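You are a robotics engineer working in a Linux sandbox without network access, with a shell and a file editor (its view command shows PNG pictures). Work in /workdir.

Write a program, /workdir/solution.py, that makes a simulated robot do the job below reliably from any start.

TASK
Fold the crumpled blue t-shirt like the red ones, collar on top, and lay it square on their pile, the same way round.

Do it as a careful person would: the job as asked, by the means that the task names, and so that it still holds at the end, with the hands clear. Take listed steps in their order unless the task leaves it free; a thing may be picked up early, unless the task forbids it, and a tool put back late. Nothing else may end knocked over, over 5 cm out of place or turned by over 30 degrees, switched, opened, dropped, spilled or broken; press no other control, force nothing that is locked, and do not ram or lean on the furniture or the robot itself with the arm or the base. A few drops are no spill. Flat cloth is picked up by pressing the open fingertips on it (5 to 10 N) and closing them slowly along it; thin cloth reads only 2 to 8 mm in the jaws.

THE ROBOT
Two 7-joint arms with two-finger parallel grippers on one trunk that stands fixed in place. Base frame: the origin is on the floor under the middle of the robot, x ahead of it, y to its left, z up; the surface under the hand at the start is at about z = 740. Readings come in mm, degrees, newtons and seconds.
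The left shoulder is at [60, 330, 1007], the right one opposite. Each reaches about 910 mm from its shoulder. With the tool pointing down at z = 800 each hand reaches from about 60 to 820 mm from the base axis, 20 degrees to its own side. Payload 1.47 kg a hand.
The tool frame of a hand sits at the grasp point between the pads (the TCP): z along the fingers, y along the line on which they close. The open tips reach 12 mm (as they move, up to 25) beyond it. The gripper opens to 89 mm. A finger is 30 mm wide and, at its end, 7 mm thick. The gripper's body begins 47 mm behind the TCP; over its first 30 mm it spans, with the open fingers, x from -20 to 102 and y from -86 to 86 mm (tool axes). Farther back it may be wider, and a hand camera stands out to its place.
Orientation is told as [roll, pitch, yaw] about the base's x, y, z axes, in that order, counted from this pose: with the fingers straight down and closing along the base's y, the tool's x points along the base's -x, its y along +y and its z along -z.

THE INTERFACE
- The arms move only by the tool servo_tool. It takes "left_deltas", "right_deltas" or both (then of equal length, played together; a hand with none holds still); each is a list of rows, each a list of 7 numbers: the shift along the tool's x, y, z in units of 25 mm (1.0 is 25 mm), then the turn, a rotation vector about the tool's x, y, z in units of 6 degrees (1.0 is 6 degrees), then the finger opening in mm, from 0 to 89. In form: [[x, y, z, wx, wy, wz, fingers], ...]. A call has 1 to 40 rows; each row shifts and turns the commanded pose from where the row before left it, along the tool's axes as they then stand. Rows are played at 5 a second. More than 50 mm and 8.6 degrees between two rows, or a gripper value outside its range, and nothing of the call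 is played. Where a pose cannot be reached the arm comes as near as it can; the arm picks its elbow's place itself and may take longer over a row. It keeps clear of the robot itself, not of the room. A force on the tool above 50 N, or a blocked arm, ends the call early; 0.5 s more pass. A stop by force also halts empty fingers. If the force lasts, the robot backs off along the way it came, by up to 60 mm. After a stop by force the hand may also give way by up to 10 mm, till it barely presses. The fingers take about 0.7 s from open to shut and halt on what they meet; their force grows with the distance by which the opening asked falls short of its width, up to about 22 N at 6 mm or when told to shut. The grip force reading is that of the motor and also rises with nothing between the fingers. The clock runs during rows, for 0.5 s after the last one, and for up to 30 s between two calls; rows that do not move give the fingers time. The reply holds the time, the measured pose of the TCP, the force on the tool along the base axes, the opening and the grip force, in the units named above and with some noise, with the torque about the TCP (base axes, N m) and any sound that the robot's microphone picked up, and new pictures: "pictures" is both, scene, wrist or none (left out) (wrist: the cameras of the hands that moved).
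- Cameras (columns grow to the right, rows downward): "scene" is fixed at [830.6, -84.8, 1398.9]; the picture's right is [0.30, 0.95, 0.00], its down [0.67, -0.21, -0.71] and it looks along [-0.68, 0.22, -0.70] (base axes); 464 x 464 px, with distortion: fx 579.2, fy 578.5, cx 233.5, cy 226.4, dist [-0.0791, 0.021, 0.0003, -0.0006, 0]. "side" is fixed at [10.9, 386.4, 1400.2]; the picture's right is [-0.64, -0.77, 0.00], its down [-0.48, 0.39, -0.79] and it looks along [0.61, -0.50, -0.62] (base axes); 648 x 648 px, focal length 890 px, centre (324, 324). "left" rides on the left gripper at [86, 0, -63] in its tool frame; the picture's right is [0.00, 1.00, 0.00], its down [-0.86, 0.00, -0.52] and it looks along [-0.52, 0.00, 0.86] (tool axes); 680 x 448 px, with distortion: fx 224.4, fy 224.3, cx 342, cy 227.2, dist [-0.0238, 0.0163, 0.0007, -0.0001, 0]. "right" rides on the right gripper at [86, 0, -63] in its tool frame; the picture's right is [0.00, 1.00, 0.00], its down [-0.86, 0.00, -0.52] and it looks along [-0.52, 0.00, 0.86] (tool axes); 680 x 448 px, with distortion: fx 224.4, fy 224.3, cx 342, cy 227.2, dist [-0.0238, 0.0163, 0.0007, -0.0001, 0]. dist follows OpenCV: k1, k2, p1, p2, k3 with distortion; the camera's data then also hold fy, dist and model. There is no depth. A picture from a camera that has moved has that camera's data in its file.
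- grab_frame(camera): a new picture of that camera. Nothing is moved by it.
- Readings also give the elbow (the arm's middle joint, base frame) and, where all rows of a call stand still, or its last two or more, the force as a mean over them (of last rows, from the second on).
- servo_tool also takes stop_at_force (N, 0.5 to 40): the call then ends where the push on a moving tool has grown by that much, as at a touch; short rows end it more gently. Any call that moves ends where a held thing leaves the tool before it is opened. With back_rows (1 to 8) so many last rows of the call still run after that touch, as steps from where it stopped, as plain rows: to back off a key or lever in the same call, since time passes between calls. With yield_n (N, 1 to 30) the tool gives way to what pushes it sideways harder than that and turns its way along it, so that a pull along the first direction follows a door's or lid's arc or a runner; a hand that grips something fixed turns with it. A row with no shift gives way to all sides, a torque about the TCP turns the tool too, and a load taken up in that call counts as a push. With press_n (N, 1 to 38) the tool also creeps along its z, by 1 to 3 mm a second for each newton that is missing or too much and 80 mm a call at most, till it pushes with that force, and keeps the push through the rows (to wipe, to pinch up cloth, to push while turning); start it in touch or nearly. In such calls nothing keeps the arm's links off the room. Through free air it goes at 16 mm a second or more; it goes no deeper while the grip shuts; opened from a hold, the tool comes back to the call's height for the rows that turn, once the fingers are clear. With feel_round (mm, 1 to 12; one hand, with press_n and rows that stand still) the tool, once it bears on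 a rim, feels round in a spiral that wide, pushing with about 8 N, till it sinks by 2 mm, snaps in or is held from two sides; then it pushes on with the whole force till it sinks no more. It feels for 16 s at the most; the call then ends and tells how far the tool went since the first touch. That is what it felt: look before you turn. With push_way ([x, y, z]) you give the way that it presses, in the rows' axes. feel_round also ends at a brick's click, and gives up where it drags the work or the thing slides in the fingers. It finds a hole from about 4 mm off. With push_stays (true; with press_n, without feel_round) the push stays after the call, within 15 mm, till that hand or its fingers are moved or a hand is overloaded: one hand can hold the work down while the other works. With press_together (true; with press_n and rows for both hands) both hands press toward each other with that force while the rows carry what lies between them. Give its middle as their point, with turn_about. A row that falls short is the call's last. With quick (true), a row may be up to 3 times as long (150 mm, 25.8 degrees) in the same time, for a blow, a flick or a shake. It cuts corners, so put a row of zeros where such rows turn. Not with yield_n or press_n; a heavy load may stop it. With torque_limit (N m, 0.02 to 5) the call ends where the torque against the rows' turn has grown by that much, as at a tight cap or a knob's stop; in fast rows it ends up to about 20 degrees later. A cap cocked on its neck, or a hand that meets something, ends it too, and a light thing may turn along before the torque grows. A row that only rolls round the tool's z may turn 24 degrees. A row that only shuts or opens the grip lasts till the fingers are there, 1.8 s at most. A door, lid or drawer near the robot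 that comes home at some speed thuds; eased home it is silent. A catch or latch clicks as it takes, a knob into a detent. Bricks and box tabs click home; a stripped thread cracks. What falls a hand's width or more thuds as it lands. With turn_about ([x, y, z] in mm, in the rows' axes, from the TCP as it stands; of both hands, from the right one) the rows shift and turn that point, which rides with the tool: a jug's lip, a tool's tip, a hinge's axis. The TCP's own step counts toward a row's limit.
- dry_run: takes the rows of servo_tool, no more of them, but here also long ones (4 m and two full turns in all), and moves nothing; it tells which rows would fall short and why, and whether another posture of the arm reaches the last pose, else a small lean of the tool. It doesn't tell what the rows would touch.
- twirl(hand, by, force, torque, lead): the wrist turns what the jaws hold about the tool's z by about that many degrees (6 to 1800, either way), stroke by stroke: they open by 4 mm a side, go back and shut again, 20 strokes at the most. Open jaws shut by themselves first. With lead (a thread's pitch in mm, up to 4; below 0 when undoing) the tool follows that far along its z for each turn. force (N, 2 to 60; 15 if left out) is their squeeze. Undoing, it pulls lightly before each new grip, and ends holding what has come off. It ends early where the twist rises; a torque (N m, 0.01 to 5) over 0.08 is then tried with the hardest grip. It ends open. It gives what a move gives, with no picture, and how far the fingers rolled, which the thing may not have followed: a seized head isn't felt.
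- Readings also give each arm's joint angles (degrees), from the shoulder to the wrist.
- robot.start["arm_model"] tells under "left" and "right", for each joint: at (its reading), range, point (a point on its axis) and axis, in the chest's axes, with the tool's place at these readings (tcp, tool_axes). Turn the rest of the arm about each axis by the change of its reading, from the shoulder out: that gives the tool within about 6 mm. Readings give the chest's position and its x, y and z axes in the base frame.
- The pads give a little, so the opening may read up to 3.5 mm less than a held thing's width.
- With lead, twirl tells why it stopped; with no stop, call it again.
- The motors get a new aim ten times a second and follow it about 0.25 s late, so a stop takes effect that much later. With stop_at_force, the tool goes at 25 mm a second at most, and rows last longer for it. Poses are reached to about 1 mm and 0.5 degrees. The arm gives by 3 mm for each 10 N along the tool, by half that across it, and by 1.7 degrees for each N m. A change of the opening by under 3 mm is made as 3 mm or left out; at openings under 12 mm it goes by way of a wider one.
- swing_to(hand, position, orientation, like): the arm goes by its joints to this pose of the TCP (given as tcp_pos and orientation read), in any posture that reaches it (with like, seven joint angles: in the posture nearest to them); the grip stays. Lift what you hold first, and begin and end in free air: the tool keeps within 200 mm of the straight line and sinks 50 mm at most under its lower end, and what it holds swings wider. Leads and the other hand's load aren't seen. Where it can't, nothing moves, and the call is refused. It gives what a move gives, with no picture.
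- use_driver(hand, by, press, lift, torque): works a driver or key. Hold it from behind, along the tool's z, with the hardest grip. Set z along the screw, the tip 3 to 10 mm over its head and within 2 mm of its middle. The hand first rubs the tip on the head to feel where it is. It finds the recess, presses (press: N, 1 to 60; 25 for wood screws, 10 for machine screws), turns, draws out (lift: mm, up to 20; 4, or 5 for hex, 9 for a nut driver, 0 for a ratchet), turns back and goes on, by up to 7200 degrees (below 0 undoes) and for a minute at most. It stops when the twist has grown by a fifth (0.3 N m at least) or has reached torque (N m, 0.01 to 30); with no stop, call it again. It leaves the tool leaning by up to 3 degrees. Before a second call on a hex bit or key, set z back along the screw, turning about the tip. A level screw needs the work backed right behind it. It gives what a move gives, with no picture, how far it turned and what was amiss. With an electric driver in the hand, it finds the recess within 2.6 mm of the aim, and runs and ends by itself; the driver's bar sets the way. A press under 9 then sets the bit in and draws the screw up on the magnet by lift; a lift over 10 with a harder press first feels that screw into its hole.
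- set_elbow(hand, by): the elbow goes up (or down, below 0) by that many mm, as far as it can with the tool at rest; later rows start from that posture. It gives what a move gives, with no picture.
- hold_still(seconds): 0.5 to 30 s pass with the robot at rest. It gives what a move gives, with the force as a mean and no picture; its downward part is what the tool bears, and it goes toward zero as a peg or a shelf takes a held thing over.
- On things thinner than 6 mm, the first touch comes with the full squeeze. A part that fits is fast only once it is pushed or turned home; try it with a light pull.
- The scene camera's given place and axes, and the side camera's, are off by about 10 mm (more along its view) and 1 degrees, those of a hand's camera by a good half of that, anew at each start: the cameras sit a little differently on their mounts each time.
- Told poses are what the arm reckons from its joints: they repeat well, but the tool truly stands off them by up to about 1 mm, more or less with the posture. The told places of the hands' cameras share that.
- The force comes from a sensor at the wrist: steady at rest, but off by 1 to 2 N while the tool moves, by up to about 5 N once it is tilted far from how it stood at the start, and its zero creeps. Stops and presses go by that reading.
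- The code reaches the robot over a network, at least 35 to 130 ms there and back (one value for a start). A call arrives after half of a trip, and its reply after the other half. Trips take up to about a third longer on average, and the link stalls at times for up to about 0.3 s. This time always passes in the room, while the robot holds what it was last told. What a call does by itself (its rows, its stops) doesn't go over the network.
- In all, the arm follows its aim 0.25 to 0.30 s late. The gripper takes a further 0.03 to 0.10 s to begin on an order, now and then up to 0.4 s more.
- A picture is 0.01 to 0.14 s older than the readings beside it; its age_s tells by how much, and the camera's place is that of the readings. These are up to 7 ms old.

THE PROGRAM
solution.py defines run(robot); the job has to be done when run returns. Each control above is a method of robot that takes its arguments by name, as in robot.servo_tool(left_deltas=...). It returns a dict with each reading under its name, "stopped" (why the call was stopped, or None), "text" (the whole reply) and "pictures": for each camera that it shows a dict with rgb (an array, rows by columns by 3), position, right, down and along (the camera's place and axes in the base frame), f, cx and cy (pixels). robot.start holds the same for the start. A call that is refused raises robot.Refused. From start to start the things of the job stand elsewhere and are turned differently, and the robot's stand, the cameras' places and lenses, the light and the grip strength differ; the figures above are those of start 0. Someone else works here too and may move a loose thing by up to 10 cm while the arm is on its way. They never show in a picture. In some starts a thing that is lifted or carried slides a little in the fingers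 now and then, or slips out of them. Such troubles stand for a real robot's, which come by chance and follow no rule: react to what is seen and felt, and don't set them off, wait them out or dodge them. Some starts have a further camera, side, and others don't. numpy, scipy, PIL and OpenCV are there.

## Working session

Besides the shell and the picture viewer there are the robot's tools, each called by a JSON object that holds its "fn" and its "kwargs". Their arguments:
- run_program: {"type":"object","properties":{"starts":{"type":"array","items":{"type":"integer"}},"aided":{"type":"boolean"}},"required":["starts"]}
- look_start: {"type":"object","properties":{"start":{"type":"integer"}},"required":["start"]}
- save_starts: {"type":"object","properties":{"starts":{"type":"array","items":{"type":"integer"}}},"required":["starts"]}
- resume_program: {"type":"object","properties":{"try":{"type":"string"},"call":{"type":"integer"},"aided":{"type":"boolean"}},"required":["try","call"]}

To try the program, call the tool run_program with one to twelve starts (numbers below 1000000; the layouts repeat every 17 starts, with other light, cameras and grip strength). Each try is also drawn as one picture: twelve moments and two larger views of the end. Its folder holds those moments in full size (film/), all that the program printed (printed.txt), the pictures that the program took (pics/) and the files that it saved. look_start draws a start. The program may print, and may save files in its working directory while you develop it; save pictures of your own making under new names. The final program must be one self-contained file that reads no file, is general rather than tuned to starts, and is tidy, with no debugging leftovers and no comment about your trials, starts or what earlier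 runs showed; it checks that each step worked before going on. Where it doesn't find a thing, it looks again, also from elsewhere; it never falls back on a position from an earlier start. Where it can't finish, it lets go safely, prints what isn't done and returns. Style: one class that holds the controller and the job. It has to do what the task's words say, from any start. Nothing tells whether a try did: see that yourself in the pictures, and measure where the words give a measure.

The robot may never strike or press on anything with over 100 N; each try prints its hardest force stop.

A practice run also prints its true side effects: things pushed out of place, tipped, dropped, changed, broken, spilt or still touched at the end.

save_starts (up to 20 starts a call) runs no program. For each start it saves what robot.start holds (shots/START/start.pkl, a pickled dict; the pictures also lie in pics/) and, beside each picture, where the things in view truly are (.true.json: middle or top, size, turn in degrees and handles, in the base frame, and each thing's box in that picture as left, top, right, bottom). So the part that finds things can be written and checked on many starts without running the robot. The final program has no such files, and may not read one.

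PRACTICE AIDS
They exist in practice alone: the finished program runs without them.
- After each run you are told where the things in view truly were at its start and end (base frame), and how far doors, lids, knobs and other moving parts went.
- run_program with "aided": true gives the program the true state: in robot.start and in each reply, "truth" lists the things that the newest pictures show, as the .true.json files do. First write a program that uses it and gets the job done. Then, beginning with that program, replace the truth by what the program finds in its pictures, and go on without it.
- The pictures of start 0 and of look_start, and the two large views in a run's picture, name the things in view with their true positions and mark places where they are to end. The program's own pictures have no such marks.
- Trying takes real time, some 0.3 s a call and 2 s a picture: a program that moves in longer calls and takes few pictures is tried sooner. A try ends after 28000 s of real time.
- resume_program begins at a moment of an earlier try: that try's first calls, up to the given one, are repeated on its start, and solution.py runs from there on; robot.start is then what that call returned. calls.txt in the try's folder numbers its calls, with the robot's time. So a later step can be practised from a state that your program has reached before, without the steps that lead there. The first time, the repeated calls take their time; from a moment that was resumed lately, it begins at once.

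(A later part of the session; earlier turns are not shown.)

```bash
cd /workdir; cat src/dev.py; cat ed.py; cat ov.sh; cat mock.py; cat t9.py; cat t16.py; ./ov.sh 023
```

```text
# ---- development wrapper
import os, time, pickle, traceback
np.set_printoptions(legacy='1.25', suppress=True, precision=1)
def log(*a):
    with open('log.txt','a') as f: print(*a,file=f)
I=lambda v:','.join('%.0f'%a for a in np.ravel(v))
def startno(): return int(os.getcwd().split('start')[-1].split('_')[0])
LIMIT=1e9
class Enough(Exception): pass
class Spy:
    film=True
    def __init__(s,r,n=0): s.r=r; s.start=r.start; s.Refused=r.Refused; s.n=n; s.t0=time.time(); s.last=s.moved=r.start
    def __getattr__(s,name):
        def f(**kw):
            if s.film and name=='servo_tool' and 'pictures' not in kw and not kw.get('quick') and (len(kw.get('left_deltas') or kw['right_deltas'])>3 and any(kw[k][-1][6]==0 for k in kw if 'deltas' in k)): kw['pictures']='both' if 'stop_at_force' in kw else 'wrist'
            if s.moved['clock']>LIMIT: raise Enough()
            L=getattr(s.r,name)(**kw); s.n+=1; s.last=L
            if s.film and name=='servo_tool':
                for k,p in (L.get('pictures') or {}).items():
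                    cv2.imwrite('c%03d_%s.jpg'%(s.n,k[:2]),p['rgb'][:,:,::-1]); pickle.dump({a:b for a,b in p.items() if a!='rgb'},open('c%03d_%s.cam'%(s.n,k[:2]),'wb'))
            if name=='servo_tool':
                log('%d t=%.1f re=%.0f n%d'%(s.n,L['clock'],time.time()-s.t0,len(kw.get('left_deltas') or kw['right_deltas'])),*['%s %s o%s F%s w%.1f|'%(h[0],I(L[h+'_tcp_pos']),I(L[h+'_orientation']),I(L[h+'_wrist_force']),L[h+'_gripper_width']) for h in SIDE if h+'_deltas' in kw],(L['stopped'] or '')[:40 if 'as was asked' in (L['stopped'] or '') else 400],*['!!'+l[:170] for l in L['text'].split(chr(10)) if 'short' in l or 'could not' in l or 'sound' in l or 'heard' in l])
            if name!='grab_frame': s.moved=L
            if name in('grab_frame','swing_to'): log('  J',name,s.n,I(s.moved['left_joint angles']),'|',I(s.moved['right_joint angles']))
            return L
        return f
def show(x):
    if isinstance(x,SimpleNamespace): return '('+' '.join(k+'='+show(v) for k,v in vars(x).items() if k not in('mask','rim','thick','swing','tilt','depth','heading','ease','late','mark'))+')'
    if isinstance(x,dict): return ' '.join(str(k)[:1]+':'+show(v) for k,v in x.items()) if 'rgb' not in x else 'pic'
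    if isinstance(x,(tuple,list)): return '['+' '.join(show(v) for v in x)+']'
    if isinstance(x,np.ndarray): return ','.join('%.3g'%a for a in x.ravel()[:8])
    if isinstance(x,(float,np.floating)): return '%.3g'%x
    return str(x)
def trace(name,args=False):
    g=getattr(ShirtFolder,name); static=isinstance(ShirtFolder.__dict__[name],staticmethod)
    def f(*a,**k):
        if args: log('>>',name,show(a[1:]) if name in('pinch','push_pile','trail') else show(a[2:]),show(k))
        r=g(*a,**k)
        if not args: log('  =',name,show(r))
        return r
    setattr(ShirtFolder,name,staticmethod(f) if static else f)
def snap(F,picture,hand,height,centre,tag=''):
    rgb=picture['rgb']; s=np.arange(300,-300,-1.0); P=np.stack(np.meshgrid(centre[0]+s,centre[1]+s,indexing='ij'),-1)
    px=project(remounted(picture,F.mount[hand]),np.concatenate([P,np.full((600,600,1),TABLE+height)],-1)).astype(np.float32)
    o=cv2.remap(rgb,px,None,cv2.INTER_CUBIC)[:,:,::-1].copy()
    for d in range(-3,4):
        x=round(centre[0]/100)*100+d*100; v=int(centre[0]+300-x); cv2.line(o,(0,v),(8,v),(0,0,255)); cv2.putText(o,'%d'%x,(9,v+4),0,0.45,(0,0,255))
        y=round(centre[1]/100)*100+d*100; u=int(centre[1]+300-y); cv2.line(o,(u,600),(u,592),(0,0,255)); cv2.putText(o,'%d'%y,(u-12,590),0,0.45,(0,0,255))
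    cv2.putText(o,'%s c%d %s'%(os.path.basename(os.getcwd()),F.robot.n,tag),(50,20),0,0.6,(0,255,255),2)
    cv2.imwrite('look_%03d.png'%F.robot.n,o)
_shirt_in=ShirtFolder.shirt_in
def shirt_in(F,picture,hand,height=4):
    r=_shirt_in(F,picture,hand,height)
    if r is not None and F.robot.n:
        snap(F,picture,hand,height,(r.rim.min(0)+r.rim.max(0))/2); log('  = shirt',F.robot.n,show(r),'area',area(r.mask))
        pickle.dump((dict(picture),hand,F.mount[hand],height),open('look_%03d.pkl'%F.robot.n,'wb'))
        for t in F.robot.last.get('truth') or []:
            if 'blue' in t['name']: log('   TRUTH',np.array(t['own_corners']+[t['neck']]).astype(int).tolist(),t['lies_open'],t['top_z'],np.array(t['corners']).astype(int).tolist())
    return r
ShirtFolder.shirt_in=shirt_in
for n_ in('match_outline','pile_in','print_in','edge_in','find_edge','lies_ready','fold_axis','strip_frame','package','next_lay','lies_on_pile','fold_in_half','hem_end'): trace(n_)
for n_ in('trail','fetch','pinch','lay_on_pile','lay_by_tips','lay_by_edge','lay_by_hem','push_pile','fold_sides'): trace(n_,True)
def resumed(robot,n):
    """a folder at a later moment: survey results and camera mounts come from the earlier try"""
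    F=ShirtFolder(Spy(robot,n)); F.__dict__.update(pickle.load(open('/workdir/v/survey_%d.pkl'%startno(),'rb')))
    for h in SIDE:
        w=robot.start[h+'_gripper_width']; F.aim[h][6]=0 if w<15 else min(89,w)
    return F
_survey=ShirtFolder.survey
def survey(F):
    r=_survey(F); d={k:v for k,v in vars(F).items() if k not in('robot','now','aim')}; log('survey',show({k[:1]:v for k,v in d.items()}))
    try: pickle.dump(d,open('survey.pkl','wb'))
    except Exception as e: log(e)
    return r
ShirtFolder.survey=survey
def truth_now(F,h,tag):
    L=F.robot.grab_frame(camera=h); cv2.imwrite('side_%s.png'%tag,L['pictures'][h]['rgb'][::-1,::-1,::-1])
    for t in L.get('truth') or []:
        if 'blue' in t['name']: log('   SIDE',tag,t['lies_open'],t['top_z'],t['corners'])
def side_view(F,tag):
    P=F.pile.centre+[0,215]
    F.go({'left':[F.reaching('left',P,200,90,(0,30),89),F.reaching('left',P,45,90,(0,30),89)]},**FAST) if False else None
    F.go({'right':[F.clear_of_table('right',220),F.reaching('right',F.pile.centre+[-40,-120],300,0,(0,0),89)],'left':[F.clear_of_table('left',220),F.reaching('left',P,150,90,(0,25),89),F.reaching('left',P,50,90,(0,25),89)]},**FAST)
    truth_now(F,'left',tag)
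def after(F): pass
def run(robot):
    try:
        F=ShirtFolder(Spy(robot)); F.run(); after(F)
    except Enough: log('ENOUGH')
    except Exception: log(traceback.format_exc())
def sub(f,a,b,n=1):
    s=open(f).read(); assert s.count(a)>=1,(f,a); s=s.replace(a,b) if n==0 else s.replace(a,b,n); open(f,'w').write(s)
def cut(f,a,b,new):
    s=open(f).read(); i=s.index(a); j=s.index(b,i) if b else len(s); open(f,'w').write(s[:i]+new+s[j:])
A,B,C,D,E='src/a_head.py','src/b_ctrl.py','src/c_see.py','src/d_spread.py','src/e_fold.py'
#!/bin/bash
cd /workdir; for d in runs/$1_start*; do s=${d##*start}; echo -n "$s L$((s%17)) v$(((s/17)%2)): "; grep -E '^>> (lay_|fold_sides|fetch|trail|push|open)|= package|lies_on_pile|Trace|END|ENOUGH|= shirt|lies_ready|fold_in_half|next_lay|!!|passed its limit|blocked' $d/log.txt | sed -E 's/  = shirt ([0-9]+).*/\1/; s/  = next_lay \[([a-zA-Z ]+) .*/\1/; s/>> lay_by.*/L/; s/  = lies_ready False//; s/  = lies_ready True/READY/; s/>> (fold_sides|fetch|trail|push_pile|open_up|lay_on_pile).*/\U\1/; s/  = package .*length=([0-9.]+) width=([0-9.]+) fault=([-0-9.inf]+).*/[\1x\2 f\3]/; s/  = fold_in_half \[.*/HALF/; s/^([0-9]+) t=.*passed its limit.*/!F\1/; s/^([0-9]+) t=.*blocked.*/!B\1/; s/^([0-9]+) t=.*!!.*/!S\1/; s/  = //' | tr '\n' ' ' | sed 's/  */ /g'; echo; done
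import sys,pickle,os,shutil,types
shutil.rmtree('/tmp/mock_start0',ignore_errors=True); os.makedirs('/tmp/mock_start0'); os.chdir('/tmp/mock_start0')
exec(open('/workdir/solution.py').read())
sys.path.insert(0,'/workdir'); import lib
PILES=[(425,-295),(525,-344),(375,-345),(525,-725),(425,-395),(425,-245),(425,-345),(475,-394),(475,-245),(525,-145),(425,-295),(575,-394),(475,-394),(425,-245),(525,-444),(375,-295),(375,-395)]
HEAP=[(519,114),(622,49),(490,-12),(608,-337),(516,24),(405,157),(509,73),(545,34),(571,84),(572,182),(544,131),(597,-15),(579,14),(513,89),(604,-123),(468,123),(457,-44)]
def body(s,h):
    p,R=s.p[h],s.R[h]; z=R[:,2]; w=p-247*z; d=SHOULDER[h]-w; j=w+76*unit(d-(d@z)*z); L=min(np.linalg.norm(j-SHOULDER[h]),648); e=unit(j-SHOULDER[h])
    a=(298**2-351**2+L*L)/(2*L); el=SHOULDER[h]+a*e+np.sqrt(max(298**2-a*a,0))*unit([0,0,1]-e[2]*e)
    seg=lambda a,b,r,n=12:np.c_[np.linspace(a,b,n),np.full(n,r)]
    g=20+s.g[h]/2
    return np.vstack([seg(p-100*z,w,45),seg(w,j,48,4),seg(j,el,48,20),seg(el,SHOULDER[h],60),seg(p+R@[0,-g,-62],p+R@[0,g,-62],22,6),seg(p+R@[0,0,-66],p+R@[85,0,-66],24,6),seg(p,p-60*z,15,3)])
def clear(s):
    a,b=body(s,'left'),body(s,'right'); D=np.linalg.norm(a[:,None,:3]-b[None,:,:3],axis=-1)-a[:,None,3]-b[None,:,3]
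    N=['hand']*12+['off']*4+['fore']*20+['upper']*12+['body']*6+['cam']*6+['fing']*3; i,j=np.unravel_index(D.argmin(),D.shape)
    if os.environ.get('V') and D.min()<float(os.environ['V']): print(s.stage,'%.1f'%s.t,round(D.min()),N[i],N[j],*['%s %s lean %s'%(h[0],I(s.p[h]),I(np.degrees(np.arcsin(-s.R[h][:2,2])))) for h in SIDE])
    return D.min()
class Mock:
    class Refused(Exception): pass
    def __init__(s,k):
        st=pickle.load(open(f'/workdir/shots/{k}/start.pkl','rb')); s.pile=np.array(PILES[k],float); s.t=0; s.start=st
        s.p={h:np.array(st[h+'_tcp_pos']) for h in SIDE}; s.R={h:lib.rpy(*st[h+'_orientation']) for h in SIDE}; s.g={h:89 for h in SIDE}
        s.psi={h:180*np.sign(SIDE[h]*st[h+'_joint angles'][6]) for h in SIDE}
        s.shape=np.array(HEAP[k])+np.array([(-45,125),(60,70),(112,-87),(-50,-85),(-110,0)]); s.lemon=None; s.notes=set(); s.cl={}; s.stage=''
    def pic(s,h):
        R=s.R[h]; p=dict(position=s.p[h]+R@CAMERA,right=R@[0,1,0],down=R@[-.857,0,-.515],along=R@[-.515,0,.857],f=224.,cx=340.,cy=224.)
        im=np.full((448,680,3),(190,110,60),np.uint8)
        def poly(P,z,c):
            P=np.array(P,float); Q=np.concatenate([np.linspace(a,b,60) for a,b in zip(P,np.roll(P,-1,0))]); d=np.c_[Q,np.full(len(Q),z)]-p['position']
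            zz=np.maximum(d@p['along'],20); uv=np.c_[d@p['right']/zz*224+340,d@p['down']/zz*224+224]
            cv2.fillPoly(im,[np.round(uv*8).astype(np.int32)],c,shift=3)
        xe=s.pile[0]-200; poly([(xe,-1200),(xe,1200),(xe+800,1200),(xe+800,-1200)],740,(170,170,160))
        poly(s.pile+[(-107,-93),(-107,93),(107,93),(107,-93)],774,(150,50,30)); el=np.array([way(a)*[27,40] for a in range(0,360,20)])
        poly(s.pile+[-58,0]+el,781,(220,180,20)); poly(s.shape,744+s.__dict__.get('z',0),(30,80,140))
        if s.lemon is not None: poly(s.lemon+el,744+s.z,(220,180,20))
        p['rgb']=im; return p
    def reply(s,cams=(),stopped=None):
        L=dict(clock=s.t,stopped=stopped,text='',pictures={h:s.pic(h) for h in cams})
        for h in SIDE:
            low=s.p[h][2]+24.5*s.R[h][2,2]<760
            L.update({h+'_tcp_pos':s.p[h].tolist(),h+'_orientation':lib.torpy(s.R[h]).tolist(),h+'_wrist_force':[0,-SIDE[h]*2*bool(stopped),6*low],h+'_gripper_width':max(s.g[h],4),h+'_joint angles':[0.]*5+[70.]+[SIDE[h]*(s.psi[h]-angle_of(s.p[h]-SHOULDER[h]))]})
        return L
    def swing_to(s,hand,position,orientation,like): s.p[hand]=np.array(position); s.R[hand]=lib.rpy(*orientation); s.psi[hand]=0; return s.reply()
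    def grab_frame(s,camera): return dict(pictures=s.reply([camera])['pictures'])
    def servo_tool(s,pictures=None,quick=False,stop_at_force=None,press_n=None,**kw):
        hs=[h for h in SIDE if h+'_deltas' in kw]; n=len(kw[hs[0]+'_deltas']); assert all(len(kw[h+'_deltas'])==n for h in hs) and n<=40
        stopped=None
        for i in range(n):
            for h in hs:
                r=np.array(kw[h+'_deltas'][i]); m=3 if quick else 1
                assert np.linalg.norm(r[:3])*25<=50*m and np.linalg.norm(r[3:6])*6<=8.6*m and 0<=r[6]<=89,(r,quick)
                a=angle_of(s.R[h][:,0]); s.p[h]=s.p[h]+s.R[h]@r[:3]*25; s.R[h]=s.R[h]@Rotation.from_rotvec(r[3:6]*6,degrees=True).as_matrix(); s.g[h]=r[6]; s.psi[h]+=wrap(angle_of(s.R[h][:,0])-a)
                d=lib.wristd(h,s.p[h],s.R[h]); tw=s.psi[h]-angle_of(s.p[h]-SHOULDER[h])
                if d>646 and os.environ.get('R'): print(s.stage,h,i,n,round(d),I(s.p[h]),I(np.degrees(np.arcsin(-s.R[h][:2,2]))),s.g[h])
                if d>646: s.notes.add(f'{s.stage}:{h} far{int(d//10*10)}')
                if abs(tw)>140 and s.t>4: s.notes.add(f'{s.stage}:{h} twist{int(tw//10*10)}')
                if s.R[h][2,2]>-.64: s.notes.add(f'{s.stage}:{h} lean>50')
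            s.t+=.2
            c=clear(s); s.cl[s.stage]=min(s.cl.get(s.stage,999),round(c))
            if stop_at_force and len(hs)>1 and np.linalg.norm(s.p['left']-s.p['right'])>275: stopped='force'; break
        s.t+=.6; return s.reply(hs if pictures else (),stopped)
def hook(name,fn):
    g=getattr(ShirtFolder,name)
    def f(F,*a,**k):
        M.stage=name; r=g(F,*a,**k); fn(F); M.stage='after '+name; return r
    setattr(ShirtFolder,name,f)
def place(F,P): return np.array([F.collar_x+432,F.middle])+np.array(P,float)*[-1,1]
def h1(F):
    c=F.line()[0]; M.shape=np.array([c[0],c[1]-215])+np.array([(-130,-30),(175,25),(150,260),(-150,230)])
def h2(F): M.shape=place(F,OUTLINE); M.lemon=None; M.z=0; M.__dict__.pop("H",0)
_to=ShirtFolder.turn_in
def to(F,spots,near,height):
    M.stage='turn_in'; _to(F,spots,near,height); M.stage='after turn_in'
    H=M.__dict__.setdefault('H',{h:[157,1] for h in SIDE})
    for sp in spots.values():
        if (F.collar_x+432-sp.edge[0])<200: H[near][0]=88
        else: H[near][1]=0
    def half(h,sg): return [(v,sg*u) for v,u in [(0,H[h][0]),(230,H[h][0])]+([(252,157),(252,195),(330,228),(392,145)] if H[h][1] else [(252,90),(412,92)])+[(432,49)]]
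    M.shape=place(F,half('left',1)+[(424,0)]+half('right',-1)[::-1])
ShirtFolder.turn_in=to
_pp=ShirtFolder.push_pile
def pp(F,target,lean):
    M.stage='push'; _pp(F,target,lean); M.stage='after push'
    if lean: M.shape=M.shape+target-M.pile; M.lemon=M.lemon+target-M.pile
    M.pile=np.array(target)
ShirtFolder.push_pile=pp
def h4(F): M.shape=place(F,[(180,-90),(180,90),(-20,90),(-40,49),(-32,0),(-40,-49),(-20,-90)]); M.lemon=place(F,[125,0]); M.z=10; d=[F.collar_x+432-640,0]; M.shape-=d; M.lemon-=d
def h5(F): d=M.pile-(M.shape.min(0)+M.shape.max(0))/2; M.shape=M.shape+d; M.lemon=M.lemon+d; M.z=52
for n,f in(('lay_by_tips',h1),('lay_by_edge',h2),('lay_by_hem',h2),('fold_sides',lambda F:0),('fold_in_half',h4),('carry_to_pile',h5)): hook(n,f)
ShirtFolder.calibrate=lambda *a:True
def shape(F,kind):
    flat=OUTLINE.copy(); M.lemon=None; M.z=0
    if kind=='strip': flat[:,1]=np.clip(flat[:,1],-92,92)
    if kind=='foldL': flat[:,1]=np.clip(flat[:,1],-999,105)
    if kind=='foldR': flat[:,1]=np.clip(flat[:,1],-105,999)
    if kind in('strip','foldL','foldR'): M.shape=place(F,flat); return
    if kind=='up': M.shape=place(F,flat); M.lemon=place(F,[259,0]); return
    if kind=='back': M.shape=place(F,[432,0]-flat*[1,-1]); return
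    sg=1 if 'P' in kind else -1; near=-85 if 'half' in kind else -200
    if 'half' in kind: flat[:,1]=np.clip(flat[:,1],-92,999)
    T=lambda P:np.c_[F.collar_x+40-near+P[:,1],F.middle+sg*(185-P[:,0])]
    M.shape=T(flat)
    if 'up' in kind: M.lemon=T(np.array([[259.,0]]))[0]
if os.environ.get('K'):
  for kind in os.environ['K'].split():
    for k in map(int,sys.argv[1:]):
        M=Mock(k); F=ShirtFolder(Spy(M)); F.robot.film=False; F.survey(); shape(F,kind); sh=F.look(F.place()); M.stage=kind
        how,spots=F.next_lay(sh,[])
        if how is None: print(kind,k,None); continue
        ok=F.lay_by_hem(spots) if how=='hem' else F.lay_by_edge(spots)
        print(kind,k,how,ok,'%.2f'%F.match_outline(sh).overlap,[I(s.edge) for s in(spots['left'],spots['right'])],[n.split(':')[1] for n in sorted(M.notes)],min(M.cl.values()))
  sys.exit()
for k in map(int,sys.argv[1:]):
    M=Mock(k); open('log.txt','w'); run(M); print(open('log.txt').read().partition('Traceback')[2],end=''); print(k,round(M.t),sorted(M.notes),{k:v for k,v in M.cl.items() if v<70})
# t9.py RUN [starts] : package before the carry and on the pile
import sys,glob,re
from t7 import *
PILES=[(425,-295),(525,-344),(375,-345),(525,-700),(425,-395),(425,-245),(425,-345),(475,-394),(475,-245),(525,-145),(425,-295),(575,-394),(475,-394),(425,-245),(525,-444),(375,-295),(375,-395)]
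np.set_printoptions(precision=0,suppress=True,linewidth=200)
for d in sorted(glob.glob(f'runs/{sys.argv[1]}_start*'),key=lambda d:int(d.split('start')[1])):
    k=int(d.split('start')[1])
    if len(sys.argv)>2 and str(k) not in sys.argv[2:]: continue
    fs=sorted(glob.glob(d+'/look_*.pkl')); F,s,pic,hand=load(fs[-1]); P=np.array(PILES[k%17],float)
    if np.linalg.norm(s.centre-P)>120: continue
    al=way(1); s=F.shirt_in(pic,hand,58); e=F.profile(s,P-114.5*al,al); S=e.sides(-40,260); E=e.ends(-130,130)
    c,sz,a=cv2.minAreaRect(GRID[s.mask].astype(np.float32))
    s0=load(fs[-2])[0].shirt_in(*load(fs[-2])[2:],20); c0,sz0,_=cv2.minAreaRect(GRID[s0.mask].astype(np.float32))
    print(k,'table',np.sort(sz0),'pile',np.sort(sz),'a%.0f fill %.2f'%(wrap(a-1,90),area(s.mask)/np.prod(sz)),'mid',c-P,'| out R',-S[0,[60,120,180,230]]-94.5,'L',S[1,[60,120,180,230]]-94.5,'near',-E[0,[70,130,190]],'far',E[1,[60,85,130,175,200]]-229,'| seen',F.pile.centre-P,'%.1f'%F.pile.angle)
# t16.py RUN : side folds in the flat's frame
from t7 import *
import re
np.set_printoptions(precision=0,suppress=True,linewidth=220)
top=np.interp(np.abs(np.arange(-70,71)),*np.array(HALF_OUTLINE[:2:-1]).T[::-1])
for d in sorted(glob.glob(f'runs/{sys.argv[1]}_start*')):
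    L=open(d+'/log.txt').read()
    for m in re.finditer(r'>> fold_sides(.*?)= strip_frame',L,re.S):
        n0=int(re.findall(r'= shirt (\d+)',L[:m.start()])[-1]); F,flat,_,_=load(f'{d}/look_{n0:03d}.pkl'); hem,al=F.fold_axis(flat)
        print(d.split('start')[1],'hem',hem,'ang %.1f'%wrap(angle_of(al)-180))
        pins=re.findall(r'>> pinch (.*)',m.group(1)); pins=['']+pins
        for k,n in enumerate([n0]+list(map(int,re.findall(r'= shirt (\d+)',m.group(1))))):
            s=load(f'{d}/look_{n:03d}.pkl')[1]; e=F.profile(s,hem,al); S=e.sides(0,430)[:,[15,50,120,200,300,370]]
            off=min(range(-35,36),key=lambda u:np.std(e.ends(u-70,u+70)[1]-top))
            P=[(h,int((np.array(eval(a))-hem)@al),int((np.array(eval(a))-hem)@left_of(al)),int((np.array(eval(b))-hem)@left_of(al))) for h,a,b in re.findall(r'(\w):\(edge=(\S+) out=\S+ end=([^)]+)\)',pins[k] if k<len(pins) else '')]
            print('   ',n,'R',S[1],'L',-S[0],'collar',off,P)
782 L0 v0: 6 ends L 15 trailing corners L 26 shoulders L 40 hem READY FOLD_SIDES 55 !S65 71 HALF LAY_ON_PILE 87 [230x199 f-9.27] L 101 tips L 110 flank L 121 hem L 134 shoulders L 147 shoulders READY ENOUGH 
785 L3 v0: 4 ends L 16 trailing corners L 29 shoulders L 41 hem READY FOLD_SIDES 51 62 75 HALF LAY_ON_PILE 87 [218x188 f-7] L 98 ends L 110 trailing corners L 121 flank L 130 tips L 141 shoulders L 151 hem READY ENOUGH 
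787 L5 v0: 4 ends L 15 trailing corners L 27 shoulders L 40 hem READY FOLD_SIDES 51 61 70 HALF LAY_ON_PILE 81 [234x196 f-3] L 90 tips L 101 flank L 111 shoulders L 121 shoulders L 133 tips FETCH TRAIL 142 ends L 153 tips L 162 hem L 174 shoulders L ENOUGH 
790 L8 v0: 6 ends L 17 trailing corners L 29 shoulders L 41 hem L 52 shoulders READY FOLD_SIDES 64 73 83 HALF LAY_ON_PILE 94 [230x203 f1.39] L 109 tips L 123 hem L 135 shoulders L 149 shoulders L 163 hem L 180 hem READY ENOUGH 
791 L9 v0: 4 ends L 15 trailing corners L 28 shoulders L 38 hem READY FOLD_SIDES 52 60 68 HALF LAY_ON_PILE 79 [240x218 f10] L 89 flank L 99 hem L 112 shoulders L 124 shoulders L 136 hem L 147 hem READY ENOUGH 
793 L11 v0: 4 ends L 14 trailing corners L 26 flank L 36 hem L 48 shoulders L 60 shoulders READY FOLD_SIDES 69 76 85 94 96 fold L 108 flank L 120 tips L 132 flank L 143 tips L 155 flank L 165 flank L ENOUGH 
795 L13 v0: 6 ends L 18 trailing corners L 31 shoulders L 44 hem READY FOLD_SIDES 57 67 76 HALF LAY_ON_PILE 88 [224x186 f-10] L 100 tips L 113 flank L 122 hem L 137 shoulders L 151 shoulders READY ENOUGH 
796 L14 v0: 4 ends L 14 trailing corners L 28 shoulders L 42 hem L 57 shoulders READY FOLD_SIDES 71 86 HALF LAY_ON_PILE 99 [216x188 f-6.73] L 109 tips L 123 flank L 139 hem L 155 shoulders L 169 shoulders L 182 hem READY ENOUGH 
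801 L2 v1: 7 ends L 20 trailing corners L 31 shoulders L 44 hem READY FOLD_SIDES 57 !S70 !S71 75 HALF LAY_ON_PILE 91 [225x184 f-11] 110 [218x184 f-11] lies_on_pile True 112 116 None FETCH TRAIL 125 ends L 140 trailing corners L 152 ends L 164 tips L 178 hem L ENOUGH 
802 L3 v1: 6 ends L 19 trailing corners L 32 shoulders L 44 hem READY FOLD_SIDES 53 63 76 HALF LAY_ON_PILE 88 [230x190 f-10] PUSH_PILE 113 [225x195 f-9] lies_on_pile True PUSH_PILE 119 121 None FETCH !F124 TRAIL 130 ends L 140 tips L 149 tips L 162 flank L 172 hem L ENOUGH 
806 L7 v1: 4 ends L 14 trailing corners L 26 shoulders L 40 hem READY FOLD_SIDES !S52 56 71 HALF LAY_ON_PILE 84 [213x166 f2.11] L 94 tips L 105 hem L 115 shoulders L 125 shoulders READY ENOUGH 
810 L11 v1: 4 ends L 17 trailing corners L 31 shoulders L 43 hem READY FOLD_SIDES 50 57 67 74 HALF LAY_ON_PILE 86 [218x214 f10] L 98 tips L 108 flank L 123 hem L 135 shoulders L 147 shoulders READY ENOUGH 
```

```bash
cd /workdir; python3 t16.py 023 2>&1 | cut -c1-200; cat t7.py; cat z.py
```

```text
782 hem [740.  97.] ang 2.6
    40 R [157. 159. 158. 159. 196. 192.] L [156. 156. 157. 161. 217. 163.] collar -1 []
    55 R [67. 67. 76. 83. 84. 89.] L [160. 162. 161. 163. 219. 165.] collar -2 [('r', 298, 200, 21), ('l', 21, 158, 53)]
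    71 R [71. 69. 78. 85. 86. 89.] L [ 74.  78.  87.  93.  97. 102.] collar -5 [('l', 298, -219, 0), ('r', 22, -163, -50)]
785 hem [ 790. -218.] ang 2.0
    41 R [154. 157. 157. 158. 201. 184.] L [149. 154. 157. 155. 227. 179.] collar 3 []
    51 R [ 78.  79.  85.  92. 178. 145.] L [149. 154. 157. 157. 227. 179.] collar 4 [('r', 39, 156, 33)]
    62 R [78. 79. 85. 88. 82. 80.] L [149. 154. 157. 155. 225. 179.] collar 4 [('r', 308, 184, 15)]
    75 R [76. 79. 85. 88. 80. 78.] L [85. 83. 91. 93. 95. 93.] collar 2 [('l', 313, -237, 5), ('r', 21, -154, -56)]
787 hem [745. 149.] ang 2.5
    40 R [151. 159. 158. 157. 205. 191.] L [156. 154. 157. 160. 197. 186.] collar -2 []
    51 R [91. 93. 94. 93. 92. 97.] L [156. 156. 157. 161. 197. 185.] collar -3 [('r', 297, 205, 15), ('l', 22, 157, 52)]
    61 R [89. 93. 94. 95. 92. 93.] L [ 76.  79.  97. 130. 191. 133.] collar -7 [('l', 39, -156, -33)]
    70 R [89. 91. 94. 95. 92. 93.] L [80. 82. 85. 88. 87. 86.] collar -7 [('l', 303, -194, -18)]
790 hem [732. 133.] ang 0.3
    52 R [164. 162. 159. 155. 213. 201.] L [155. 155. 158. 162. 191. 196.] collar -7 []
    64 R [82. 86. 87. 91. 90. 94.] L [159. 159. 160. 163. 191. 194.] collar -3 [('r', 314, 225, -3), ('l', 21, 166, 47)]
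    73 R [84. 86. 89. 91. 90. 92.] L [ 87.  87. 116. 137. 199. 131.] collar -8 [('l', 40, -159, -32)]
    83 R [84. 86. 89. 91. 90. 92.] L [87. 87. 92. 96. 95. 97.] collar -7 [('l', 304, -205, -12)]
791 hem [804. 254.] ang 2.8
    38 R [154. 160. 157. 155. 186. 169.] L [155. 157. 157. 157. 230. 180.] collar 3 []
    52 R [ 88.  92.  97. 103. 102. 108.] L [155. 157. 157. 155. 229. 177.] collar 5 [('r', 298, 187, 35), ('l', 21, 158, 53)]
    60 R [ 88.  92.  97. 103. 104. 108.] L [ 81.  85. 106. 131. 208. 119.] collar 5 [('l', 39, -158, -35)]
    68 R [ 88.  92.  97. 104. 104. 108.] L [81. 85. 85. 95. 92. 87.] collar 4 [('l', 298, -220, 19)]
793 hem [849.  -1.] ang -0.1
    60 R [154. 158. 158. 158. 226. 172.] L [159. 159. 157. 157. 190. 156.] collar -4 []
    69 R [ 84.  86.  92. 102. 210. 143.] L [159. 159. 159. 157. 190. 156.] collar -3 [('r', 40, 158, 32)]
    76 R [ 84.  86.  92. 102. 100.  93.] L [159. 159. 159. 157. 191. 156.] collar -4 [('r', 298, 215, -9)]
    85 R [ 84.  86.  94. 102. 102.  94.] L [ 81.  85.  97. 114. 187. 148.] collar -4 [('l', 39, -158, -32)]
    94 R [ 84.  86.  94. 102. 102.  94.] L [ 81.  85.  97. 109. 107. 105.] collar -3 [('l', 298, -189, -24)]
795 hem [733. 152.] ang 3.7
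    44 R [160. 162. 157. 158. 203. 189.] L [154. 154. 157. 160. 214. 183.] collar 0 []
    57 R [82. 83. 84. 86. 87. 91.] L [154. 154. 157. 160. 212. 179.] collar 0 [('r', 298, 204, 18), ('l', 21, 162, 49)]
    67 R [82. 81. 83. 86. 85. 89.] L [ 78.  78.  91. 128. 204. 127.] collar -1 [('l', 40, -154, -36)]
    76 R [82. 81. 83. 86. 87. 89.] L [78. 78. 78. 94. 96. 97.] collar 0 [('l', 297, -204, -10)]
796 hem [769.   3.] ang 0.3
    57 R [153. 152. 153. 153. 168. 188.] L [151. 151. 154. 152. 169. 185.] collar -2 []
    71 R [88. 90. 89. 87. 88. 96.] L [151. 151. 154. 150. 169. 169.] collar 1 [('r', 313, 177, 42), ('l', 21, 154, 56)]
    86 R [86. 88. 89. 87. 88. 96.] L [74. 77. 86. 82. 83. 87.] collar 2 [('l', 313, -177, -38), ('r', 22, -150, -60)]
801 hem [729.  39.] ang 1.9
    44 R [157. 158. 158. 155. 214. 177.] L [158. 157. 155. 160. 235. 177.] collar 1 []
    57 R [91. 83. 88. 85. 88. 86.] L [160. 159. 157. 160. 235. 173.] collar 2 [('r', 298, 215, 4), ('l', 22, 158, 52)]
    75 R [91. 82. 86. 85. 88. 84.] L [88. 87. 87. 88. 87. 89.] collar 0 [('l', 309, -241, 21), ('r', 21, -160, -51)]
802 hem [ 799. -237.] ang -0.1
    44 R [158. 158. 158. 156. 198. 179.] L [153. 159. 157. 157. 213. 174.] collar -1 []
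    53 R [ 82.  84.  88.  96. 180. 143.] L [153. 159. 159. 157. 211. 172.] collar 0 [('r', 39, 160, 33)]
    63 R [80. 84. 88. 90. 86. 82.] L [155. 159. 159. 157. 212. 172.] collar -1 [('r', 302, 183, 22)]
    76 R [80. 84. 88. 90. 86. 82.] L [79. 71. 85. 93. 95. 99.] collar -2 [('l', 298, -212, -16), ('r', 22, -159, -53)]
806 hem [739.  12.] ang 2.3
    40 R [154. 156. 155. 156. 204. 191.] L [151. 153. 156. 159. 203. 167.] collar 1 []
    56 R [81. 80. 83. 84. 84. 87.] L [152. 153. 156. 157. 201. 157.] collar 3 [('r', 314, 211, 9), ('l', 21, 156, 54)]
    71 R [78. 78. 81. 84. 84. 85.] L [62. 65. 71. 75. 79. 82.] collar 1 [('l', 297, -202, -17), ('r', 22, -152, -56)]
810 hem [847.  -4.] ang -1.9
    43 R [153. 156. 156. 159. 205. 182.] L [155. 157. 157. 158. 195. 172.] collar -2 []
    50 R [ 79.  86.  94. 105. 180. 153.] L [161. 161. 161. 160. 195. 174.] collar -3 [('r', 39, 155, 33)]
    57 R [79. 84. 92. 99. 92. 89.] L [161. 161. 161. 162. 197. 174.] collar -4 [('r', 307, 184, 12)]
    67 R [79. 84. 92. 99. 94. 89.] L [ 85.  87.  93. 120. 191. 155.] collar -4 [('l', 39, -163, -26)]
    74 R [79. 84. 92. 99. 94. 89.] L [84. 87. 97. 96. 93. 91.] collar -4 [('l', 297, -190, -16)]
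import sys,glob,pickle,os
exec(open('/workdir/final.py').read())
def load(f):
    pic,hand,mount,h=pickle.load(open(f,'rb')); F=ShirtFolder.__new__(ShirtFolder); F.mount={hand:mount}
    sv=os.path.dirname(f)+'/survey.pkl'
    if os.path.exists(sv): F.__dict__.update(pickle.load(open(sv,'rb')))
    return F,F.shirt_in(pic,hand,h),pic,hand
if __name__=='__main__':
  np.set_printoptions(precision=0,suppress=True,linewidth=200)
  for f in sorted(sum((glob.glob(a) for a in sys.argv[1:]),[])):
    F,s,pic,hand=load(f); fit=F.match_outline(s)
    if fit.overlap<0.78 or area(s.mask)<115000: continue
    hem,al=F.fold_axis(s,fit); e=F.profile(s,hem,al); S=e.sides(0,430)
    print(f[5:-4],'%.3f'%fit.overlap,'ang %.1f'%wrap(angle_of(al)-180),'hem',hem,'L',np.nanmax(e.ends(-80,80)[1]),'lo',S[0,[15,30,60,120,200]],np.nanmin(S[0]),'hi',S[1,[15,30,60,120,200]],np.nanmax(S[1]),'hemv',e.ends(-135,135)[0,[0,60,135,210,270]])
import sys,cv2,numpy as np
# z.py COLS HALFW HALFH RUN start:call ...   zoomed middle of looks
cols,hw,hh=map(int,sys.argv[1:4]); run=sys.argv[4]; ims=[]
for a in sys.argv[5:]:
    s,c=a.split(':'); im=cv2.imread(f'runs/{run}_start{s}/look_{int(c):03d}.png')[300-hh:300+hh,300-hw:300+hw]
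    k=min(2.0,1560/cols/(2*hw)); im=cv2.resize(im,None,fx=k,fy=k,interpolation=cv2.INTER_CUBIC)
    im=np.clip(im.astype(float)*190/np.percentile(im[...,0][im[...,0]>im[...,2].astype(int)+25],80),0,255).astype(np.uint8)
    cv2.putText(im,a,(4,16),0,0.55,(0,0,255),2); ims.append(im)
while len(ims)%cols: ims.append(ims[0]*0)
cv2.imwrite('v/m.png',np.vstack([np.hstack(ims[i:i+cols]) for i in range(0,len(ims),cols)]))
```

```bash
cd /workdir; python3 z.py 4 200 260 023 810:43 810:67 810:74 810:86 791:38 791:60 791:68 791:79 
```

```text
(no output)
```

View /workdir/v/m.png

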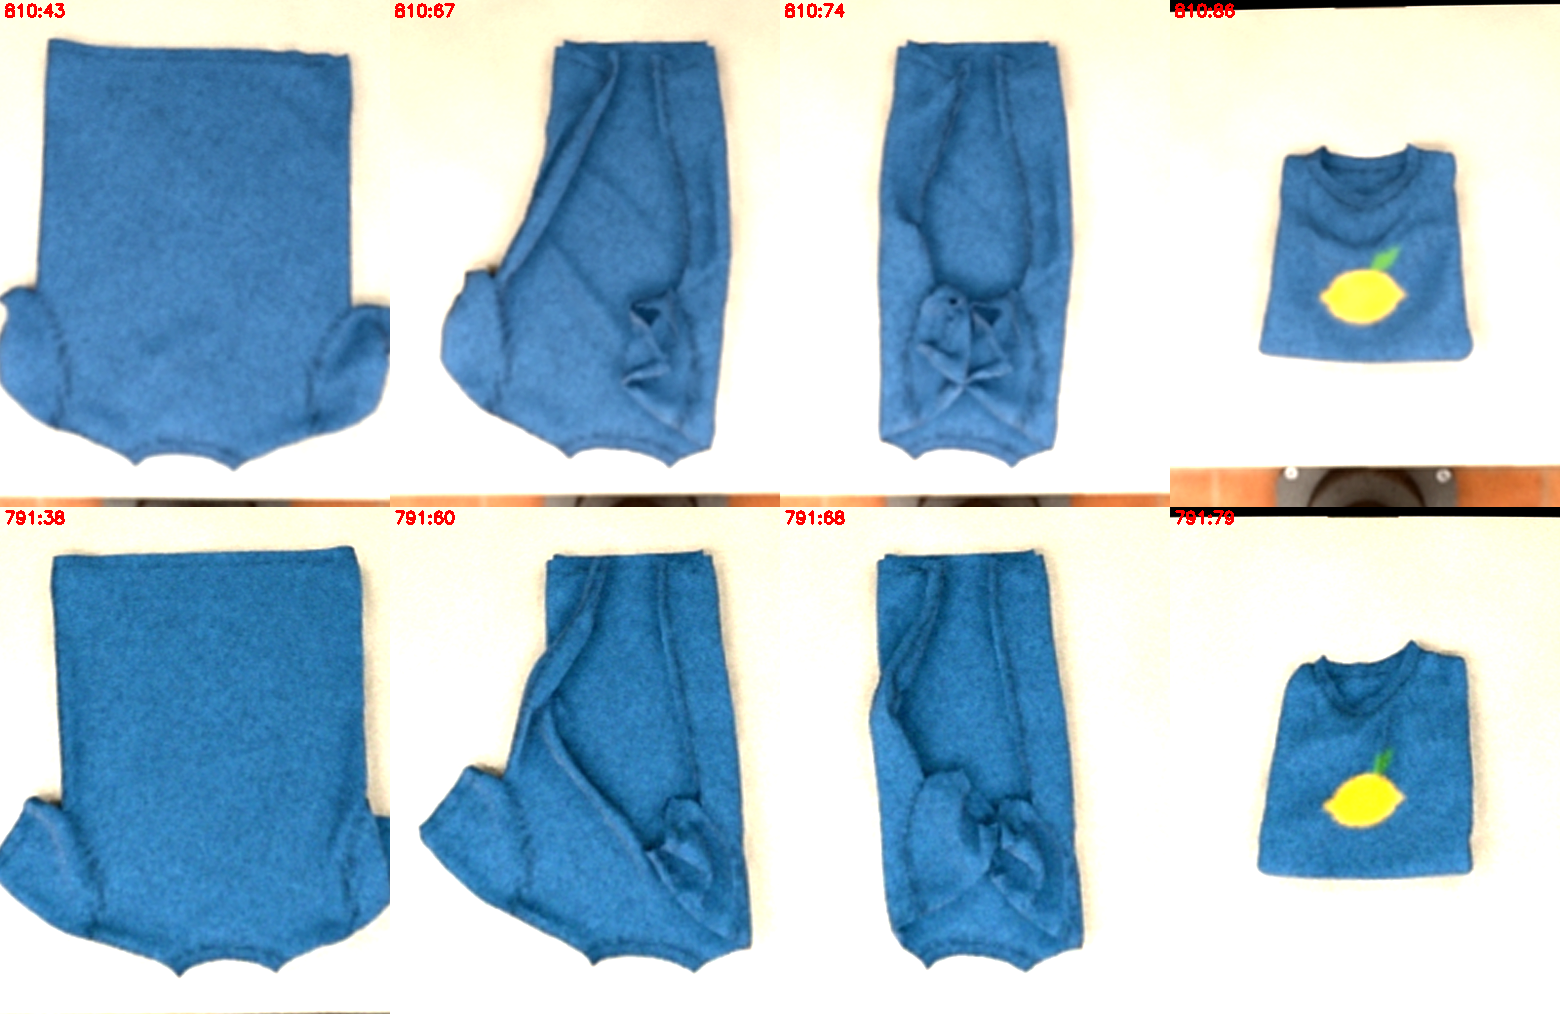

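```bash
cd /workdir; python3 z.py 5 260 280 023 782:101 785:98 787:90 790:109 791:89 795:100 796:109 806:94 810:98 793:108 
```

```text
(no output)
```

View /workdir/v/m.png

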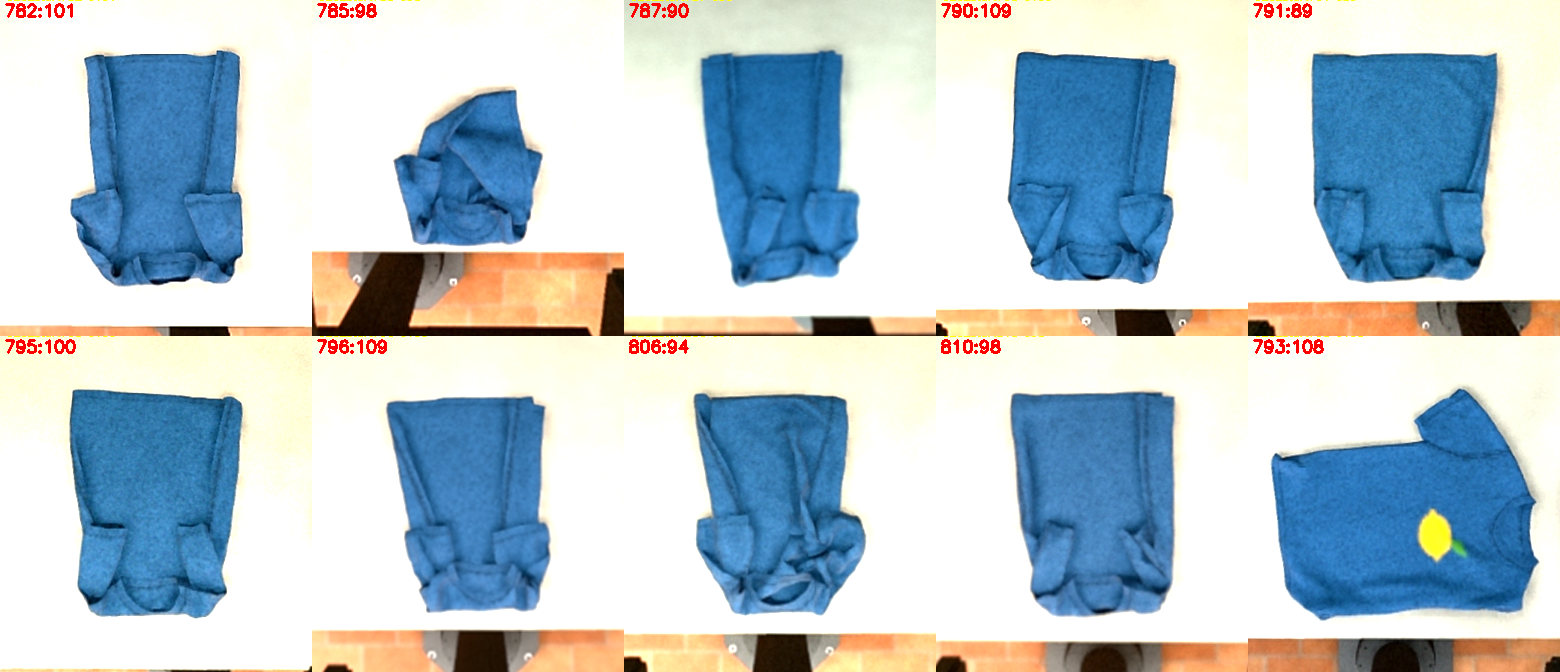

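```bash
cd /workdir; awk '/= shirt 111/,/= shirt 142/' runs/023_start787/log.txt | cut -c1-260; python3 z.py 3 280 280 023 787:111 787:121 787:133; ls runs/023_start787/c1[12]*jpg
```

```text
  = shirt 111 (centre=542,146 face_up=True whole=True) area 140080.0
   TRUTH [[637, 396, 742], [347, 319, 756], [344, -33, 748], [703, 94, 741], [594, -46, 742]] 0.95 763.0 [[336, 319, 753], [344, -33, 748], [745, 40, 748], [637, 396, 742]]
  = match_outline (overlap=0.935 hem=491,355 along=0.244,-0.97)
  = next_lay [shoulders l:(edge=710,-4.28 out=0.244,-0.97) r:(edge=467,-63.2 out=0.244,-0.97)]
>> lay_by_edge [] 
>> pinch [l:(edge=710,-4.28 out=0.244,-0.97) r:(edge=467,-63.2 out=0.244,-0.97)] 
112 t=288.7 re=2443 n6 l 718,-1,846 o-4,12,-166 F1,1,2 w47.7| r 474,-62,844 o-4,16,-166 F0,0,-0 w48.3| 
  = find_edge 710,-2.34
  = find_edge 467,-61.3
113 t=290.7 re=2452 n7 l 715,-4,768 o-3,12,-166 F-1,0,4 w47.7| r 473,-61,768 o-4,16,-166 F-0,-0,2 w48.3| 
114 t=291.5 re=2459 n1 l 715,-4,768 o-3,12,-166 F-1,0,4 w47.7| r 474,-62,768 o-4,16,-166 F-1,-0,4 w48.8| 
115 t=292.3 re=2467 n1 l 716,-5,767 o-3,12,-166 F-1,0,4 w47.7| r 474,-62,768 o-4,16,-166 F-1,-1,4 w48.8| 
116 t=293.1 re=2476 n1 l 716,-5,767 o-3,12,-166 F-1,0,4 w47.7| r 474,-62,768 o-4,16,-166 F-1,-1,4 w48.8| 
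117 t=294.0 re=2484 n1 l 716,-5,767 o-3,12,-166 F-1,0,6 w48.0| r 474,-62,768 o-4,16,-166 F-1,-0,4 w48.8| 
118 t=301.4 re=2596 n8 l 710,19,769 o-3,12,-166 F-0,0,5 w0.0| r 467,-38,770 o-4,16,-167 F-0,0,3 w4.0| 
119 t=303.6 re=2611 n4 l 710,18,835 o-4,12,-166 F0,0,0 w40.0| r 468,-40,839 o-4,16,-166 F0,-0,-0 w40.0| 
120 t=306.1 re=2613 n5 l 485,145,1186 o0,14,180 F-0,0,0 w88.8| r 400,-232,1024 o0,0,-180 F0,-0,0 w88.3| 
  J grab_frame 121 13,-11,12,96,-4,82,25 | 12,-24,4,131,2,73,14
  = print_in (centre=373,-243 angle=-85.5 area=3.49e+03)
  = shirt 121 (centre=542,146 face_up=True whole=True) area 139032.0
   TRUTH [[637, 396, 742], [347, 319, 756], [342, -33, 747], [702, 91, 741], [591, -47, 742]] 0.95 763.0 [[336, 319, 753], [342, -33, 747], [744, 36, 746], [637, 396, 742]]
  = match_outline (overlap=0.933 hem=492,355 along=0.24,-0.971)
  = next_lay [shoulders l:(edge=710,-9.62 out=0.24,-0.971) r:(edge=463,-51.2 out=0.24,-0.971)]
  = match_outline (overlap=0.933 hem=492,355 along=0.24,-0.971)
  = lies_ready False
>> lay_by_edge [] 
>> pinch [l:(edge=710,-9.62 out=0.24,-0.971) r:(edge=463,-51.2 out=0.24,-0.971)] 
122 t=308.7 re=2619 n6 l 715,-10,839 o-4,12,-167 F0,0,-0 w48.3| r 470,-51,844 o-4,16,-167 F0,-0,0 w48.3| 
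  = find_edge 710,-6.71
  = find_edge 463,-50.2
123 t=311.6 re=2634 n7 l 718,-7,772 o-3,12,-166 F0,0,0 w48.3| r 470,-50,768 o-4,16,-167 F0,-0,2 w48.8| 
124 t=312.4 re=2645 n1 l 718,-7,770 o-3,12,-166 F0,0,0 w48.3| r 470,-50,768 o-4,16,-167 F0,-0,2 w48.8| 
125 t=313.2 re=2651 n1 l 718,-7,769 o-3,12,-166 F-0,0,0 w48.3| r 470,-50,768 o-3,16,-167 F-1,-1,4 w48.8| 
126 t=314.0 re=2657 n1 l 718,-7,768 o-3,12,-166 F-0,0,0 w48.3| r 470,-50,768 o-3,16,-167 F-1,-1,4 w48.8| 
127 t=314.8 re=2662 n1 l 718,-7,768 o-3,12,-166 F0,0,1 w48.3| r 470,-50,768 o-3,16,-167 F-1,-1,4 w48.8| 
128 t=315.6 re=2667 n1 l 718,-7,768 o-3,12,-166 F-0,1,2 w48.3| r 470,-50,768 o-3,16,-167 F-1,-1,4 w48.8| 
129 t=316.4 re=2673 n1 l 718,-7,768 o-3,12,-166 F-0,1,3 w48.3| r 470,-50,768 o-3,16,-167 F-1,-1,4 w48.8| 
130 t=323.8 re=2744 n8 l 712,17,769 o-3,12,-166 F0,0,3 w0.0| r 464,-26,770 o-4,16,-166 F-0,-0,3 w4.0| 
131 t=325.4 re=2757 n4 l 711,17,838 o-4,12,-166 F0,0,1 w40.0| r 464,-27,839 o-4,16,-166 F-0,-0,-0 w40.0| 
132 t=327.2 re=2759 n5 l 485,147,1190 o0,14,-180 F-1,0,1 w88.3| r 399,-231,1025 o0,0,180 F-0,-1,0 w88.3| 
  J grab_frame 133 11,-11,13,95,-3,82,25 | 15,-24,1,131,0,73,16
  = print_in (centre=372,-244 angle=-85.9 area=3.53e+03)
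  = shirt 133 (centre=541,147 face_up=True whole=True) area 137740.0
   TRUTH [[637, 396, 742], [347, 319, 756], [342, -32, 747], [702, 87, 741], [585, -47, 742]] 0.94 764.0 [[336, 319, 752], [342, -32, 747], [748, 42, 746], [637, 396, 742]]
  = match_outline (overlap=0.926 hem=492,354 along=0.233,-0.973)
  = next_lay [tips l:(edge=345,313 out=-0.767,0.641) r:(edge=349,-30.9 out=-0.715,-0.699)]
  = match_outline (overlap=0.926 hem=492,354 along=0.233,-0.973)
  = lies_ready False
>> fetch [] 
134 t=329.7 re=2764 n6 l 400,508,1025 o0,-0,180 F-0,0,0 w88.3| r 372,-12,864 o0,-0,-134 F-0,-0,-0 w55.7| 
135 t=334.7 re=2779 n11 r 372,-12,764 o-0,0,-135 F0,-0,1 w55.7| stopped in row 11 (right hand): the forc
136 t=342.1 re=2837 n9 r 374,-10,767 o-0,0,-135 F-0,-1,9 w5.1| 
>> trail [right] 
137 t=344.1 re=2852 n3 l 400,508,1025 o0,-0,180 F0,0,-0 w88.3| 
138 t=346.9 re=2883 n10 l 400,508,1025 o0,-0,180 F-0,0,0 w88.3| r 373,-12,1181 o-0,0,-135 F-0,-0,-0 w5.1| 
139 t=351.6 re=2930 n20 r 324,139,788 o0,0,-119 F0,-0,-0 w5.1| 
140 t=353.0 re=2944 n4 r 325,138,858 o0,0,-119 F0,-0,-0 w40.3| 
141 t=354.8 re=2947 n5 l 454,135,1188 o-0,14,-180 F-0,-0,-0 w88.3| r 398,-232,1025 o-0,0,180 F0,-1,0 w88.8| 
  J grab_frame 142 9,-15,17,99,-2,83,26 | 15,-25,1,131,0,73,16
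  = print_in (centre=373,-244 angle=-85.5 area=3.5e+03)
  = shirt 142 (centre=550,153 face_up=False whole=True) area 50748.0
runs/023_start787/c112_le.jpg
runs/023_start787/c112_ri.jpg
runs/023_start787/c118_le.jpg
runs/023_start787/c118_ri.jpg
runs/023_start787/c122_le.jpg
runs/023_start787/c122_ri.jpg
```

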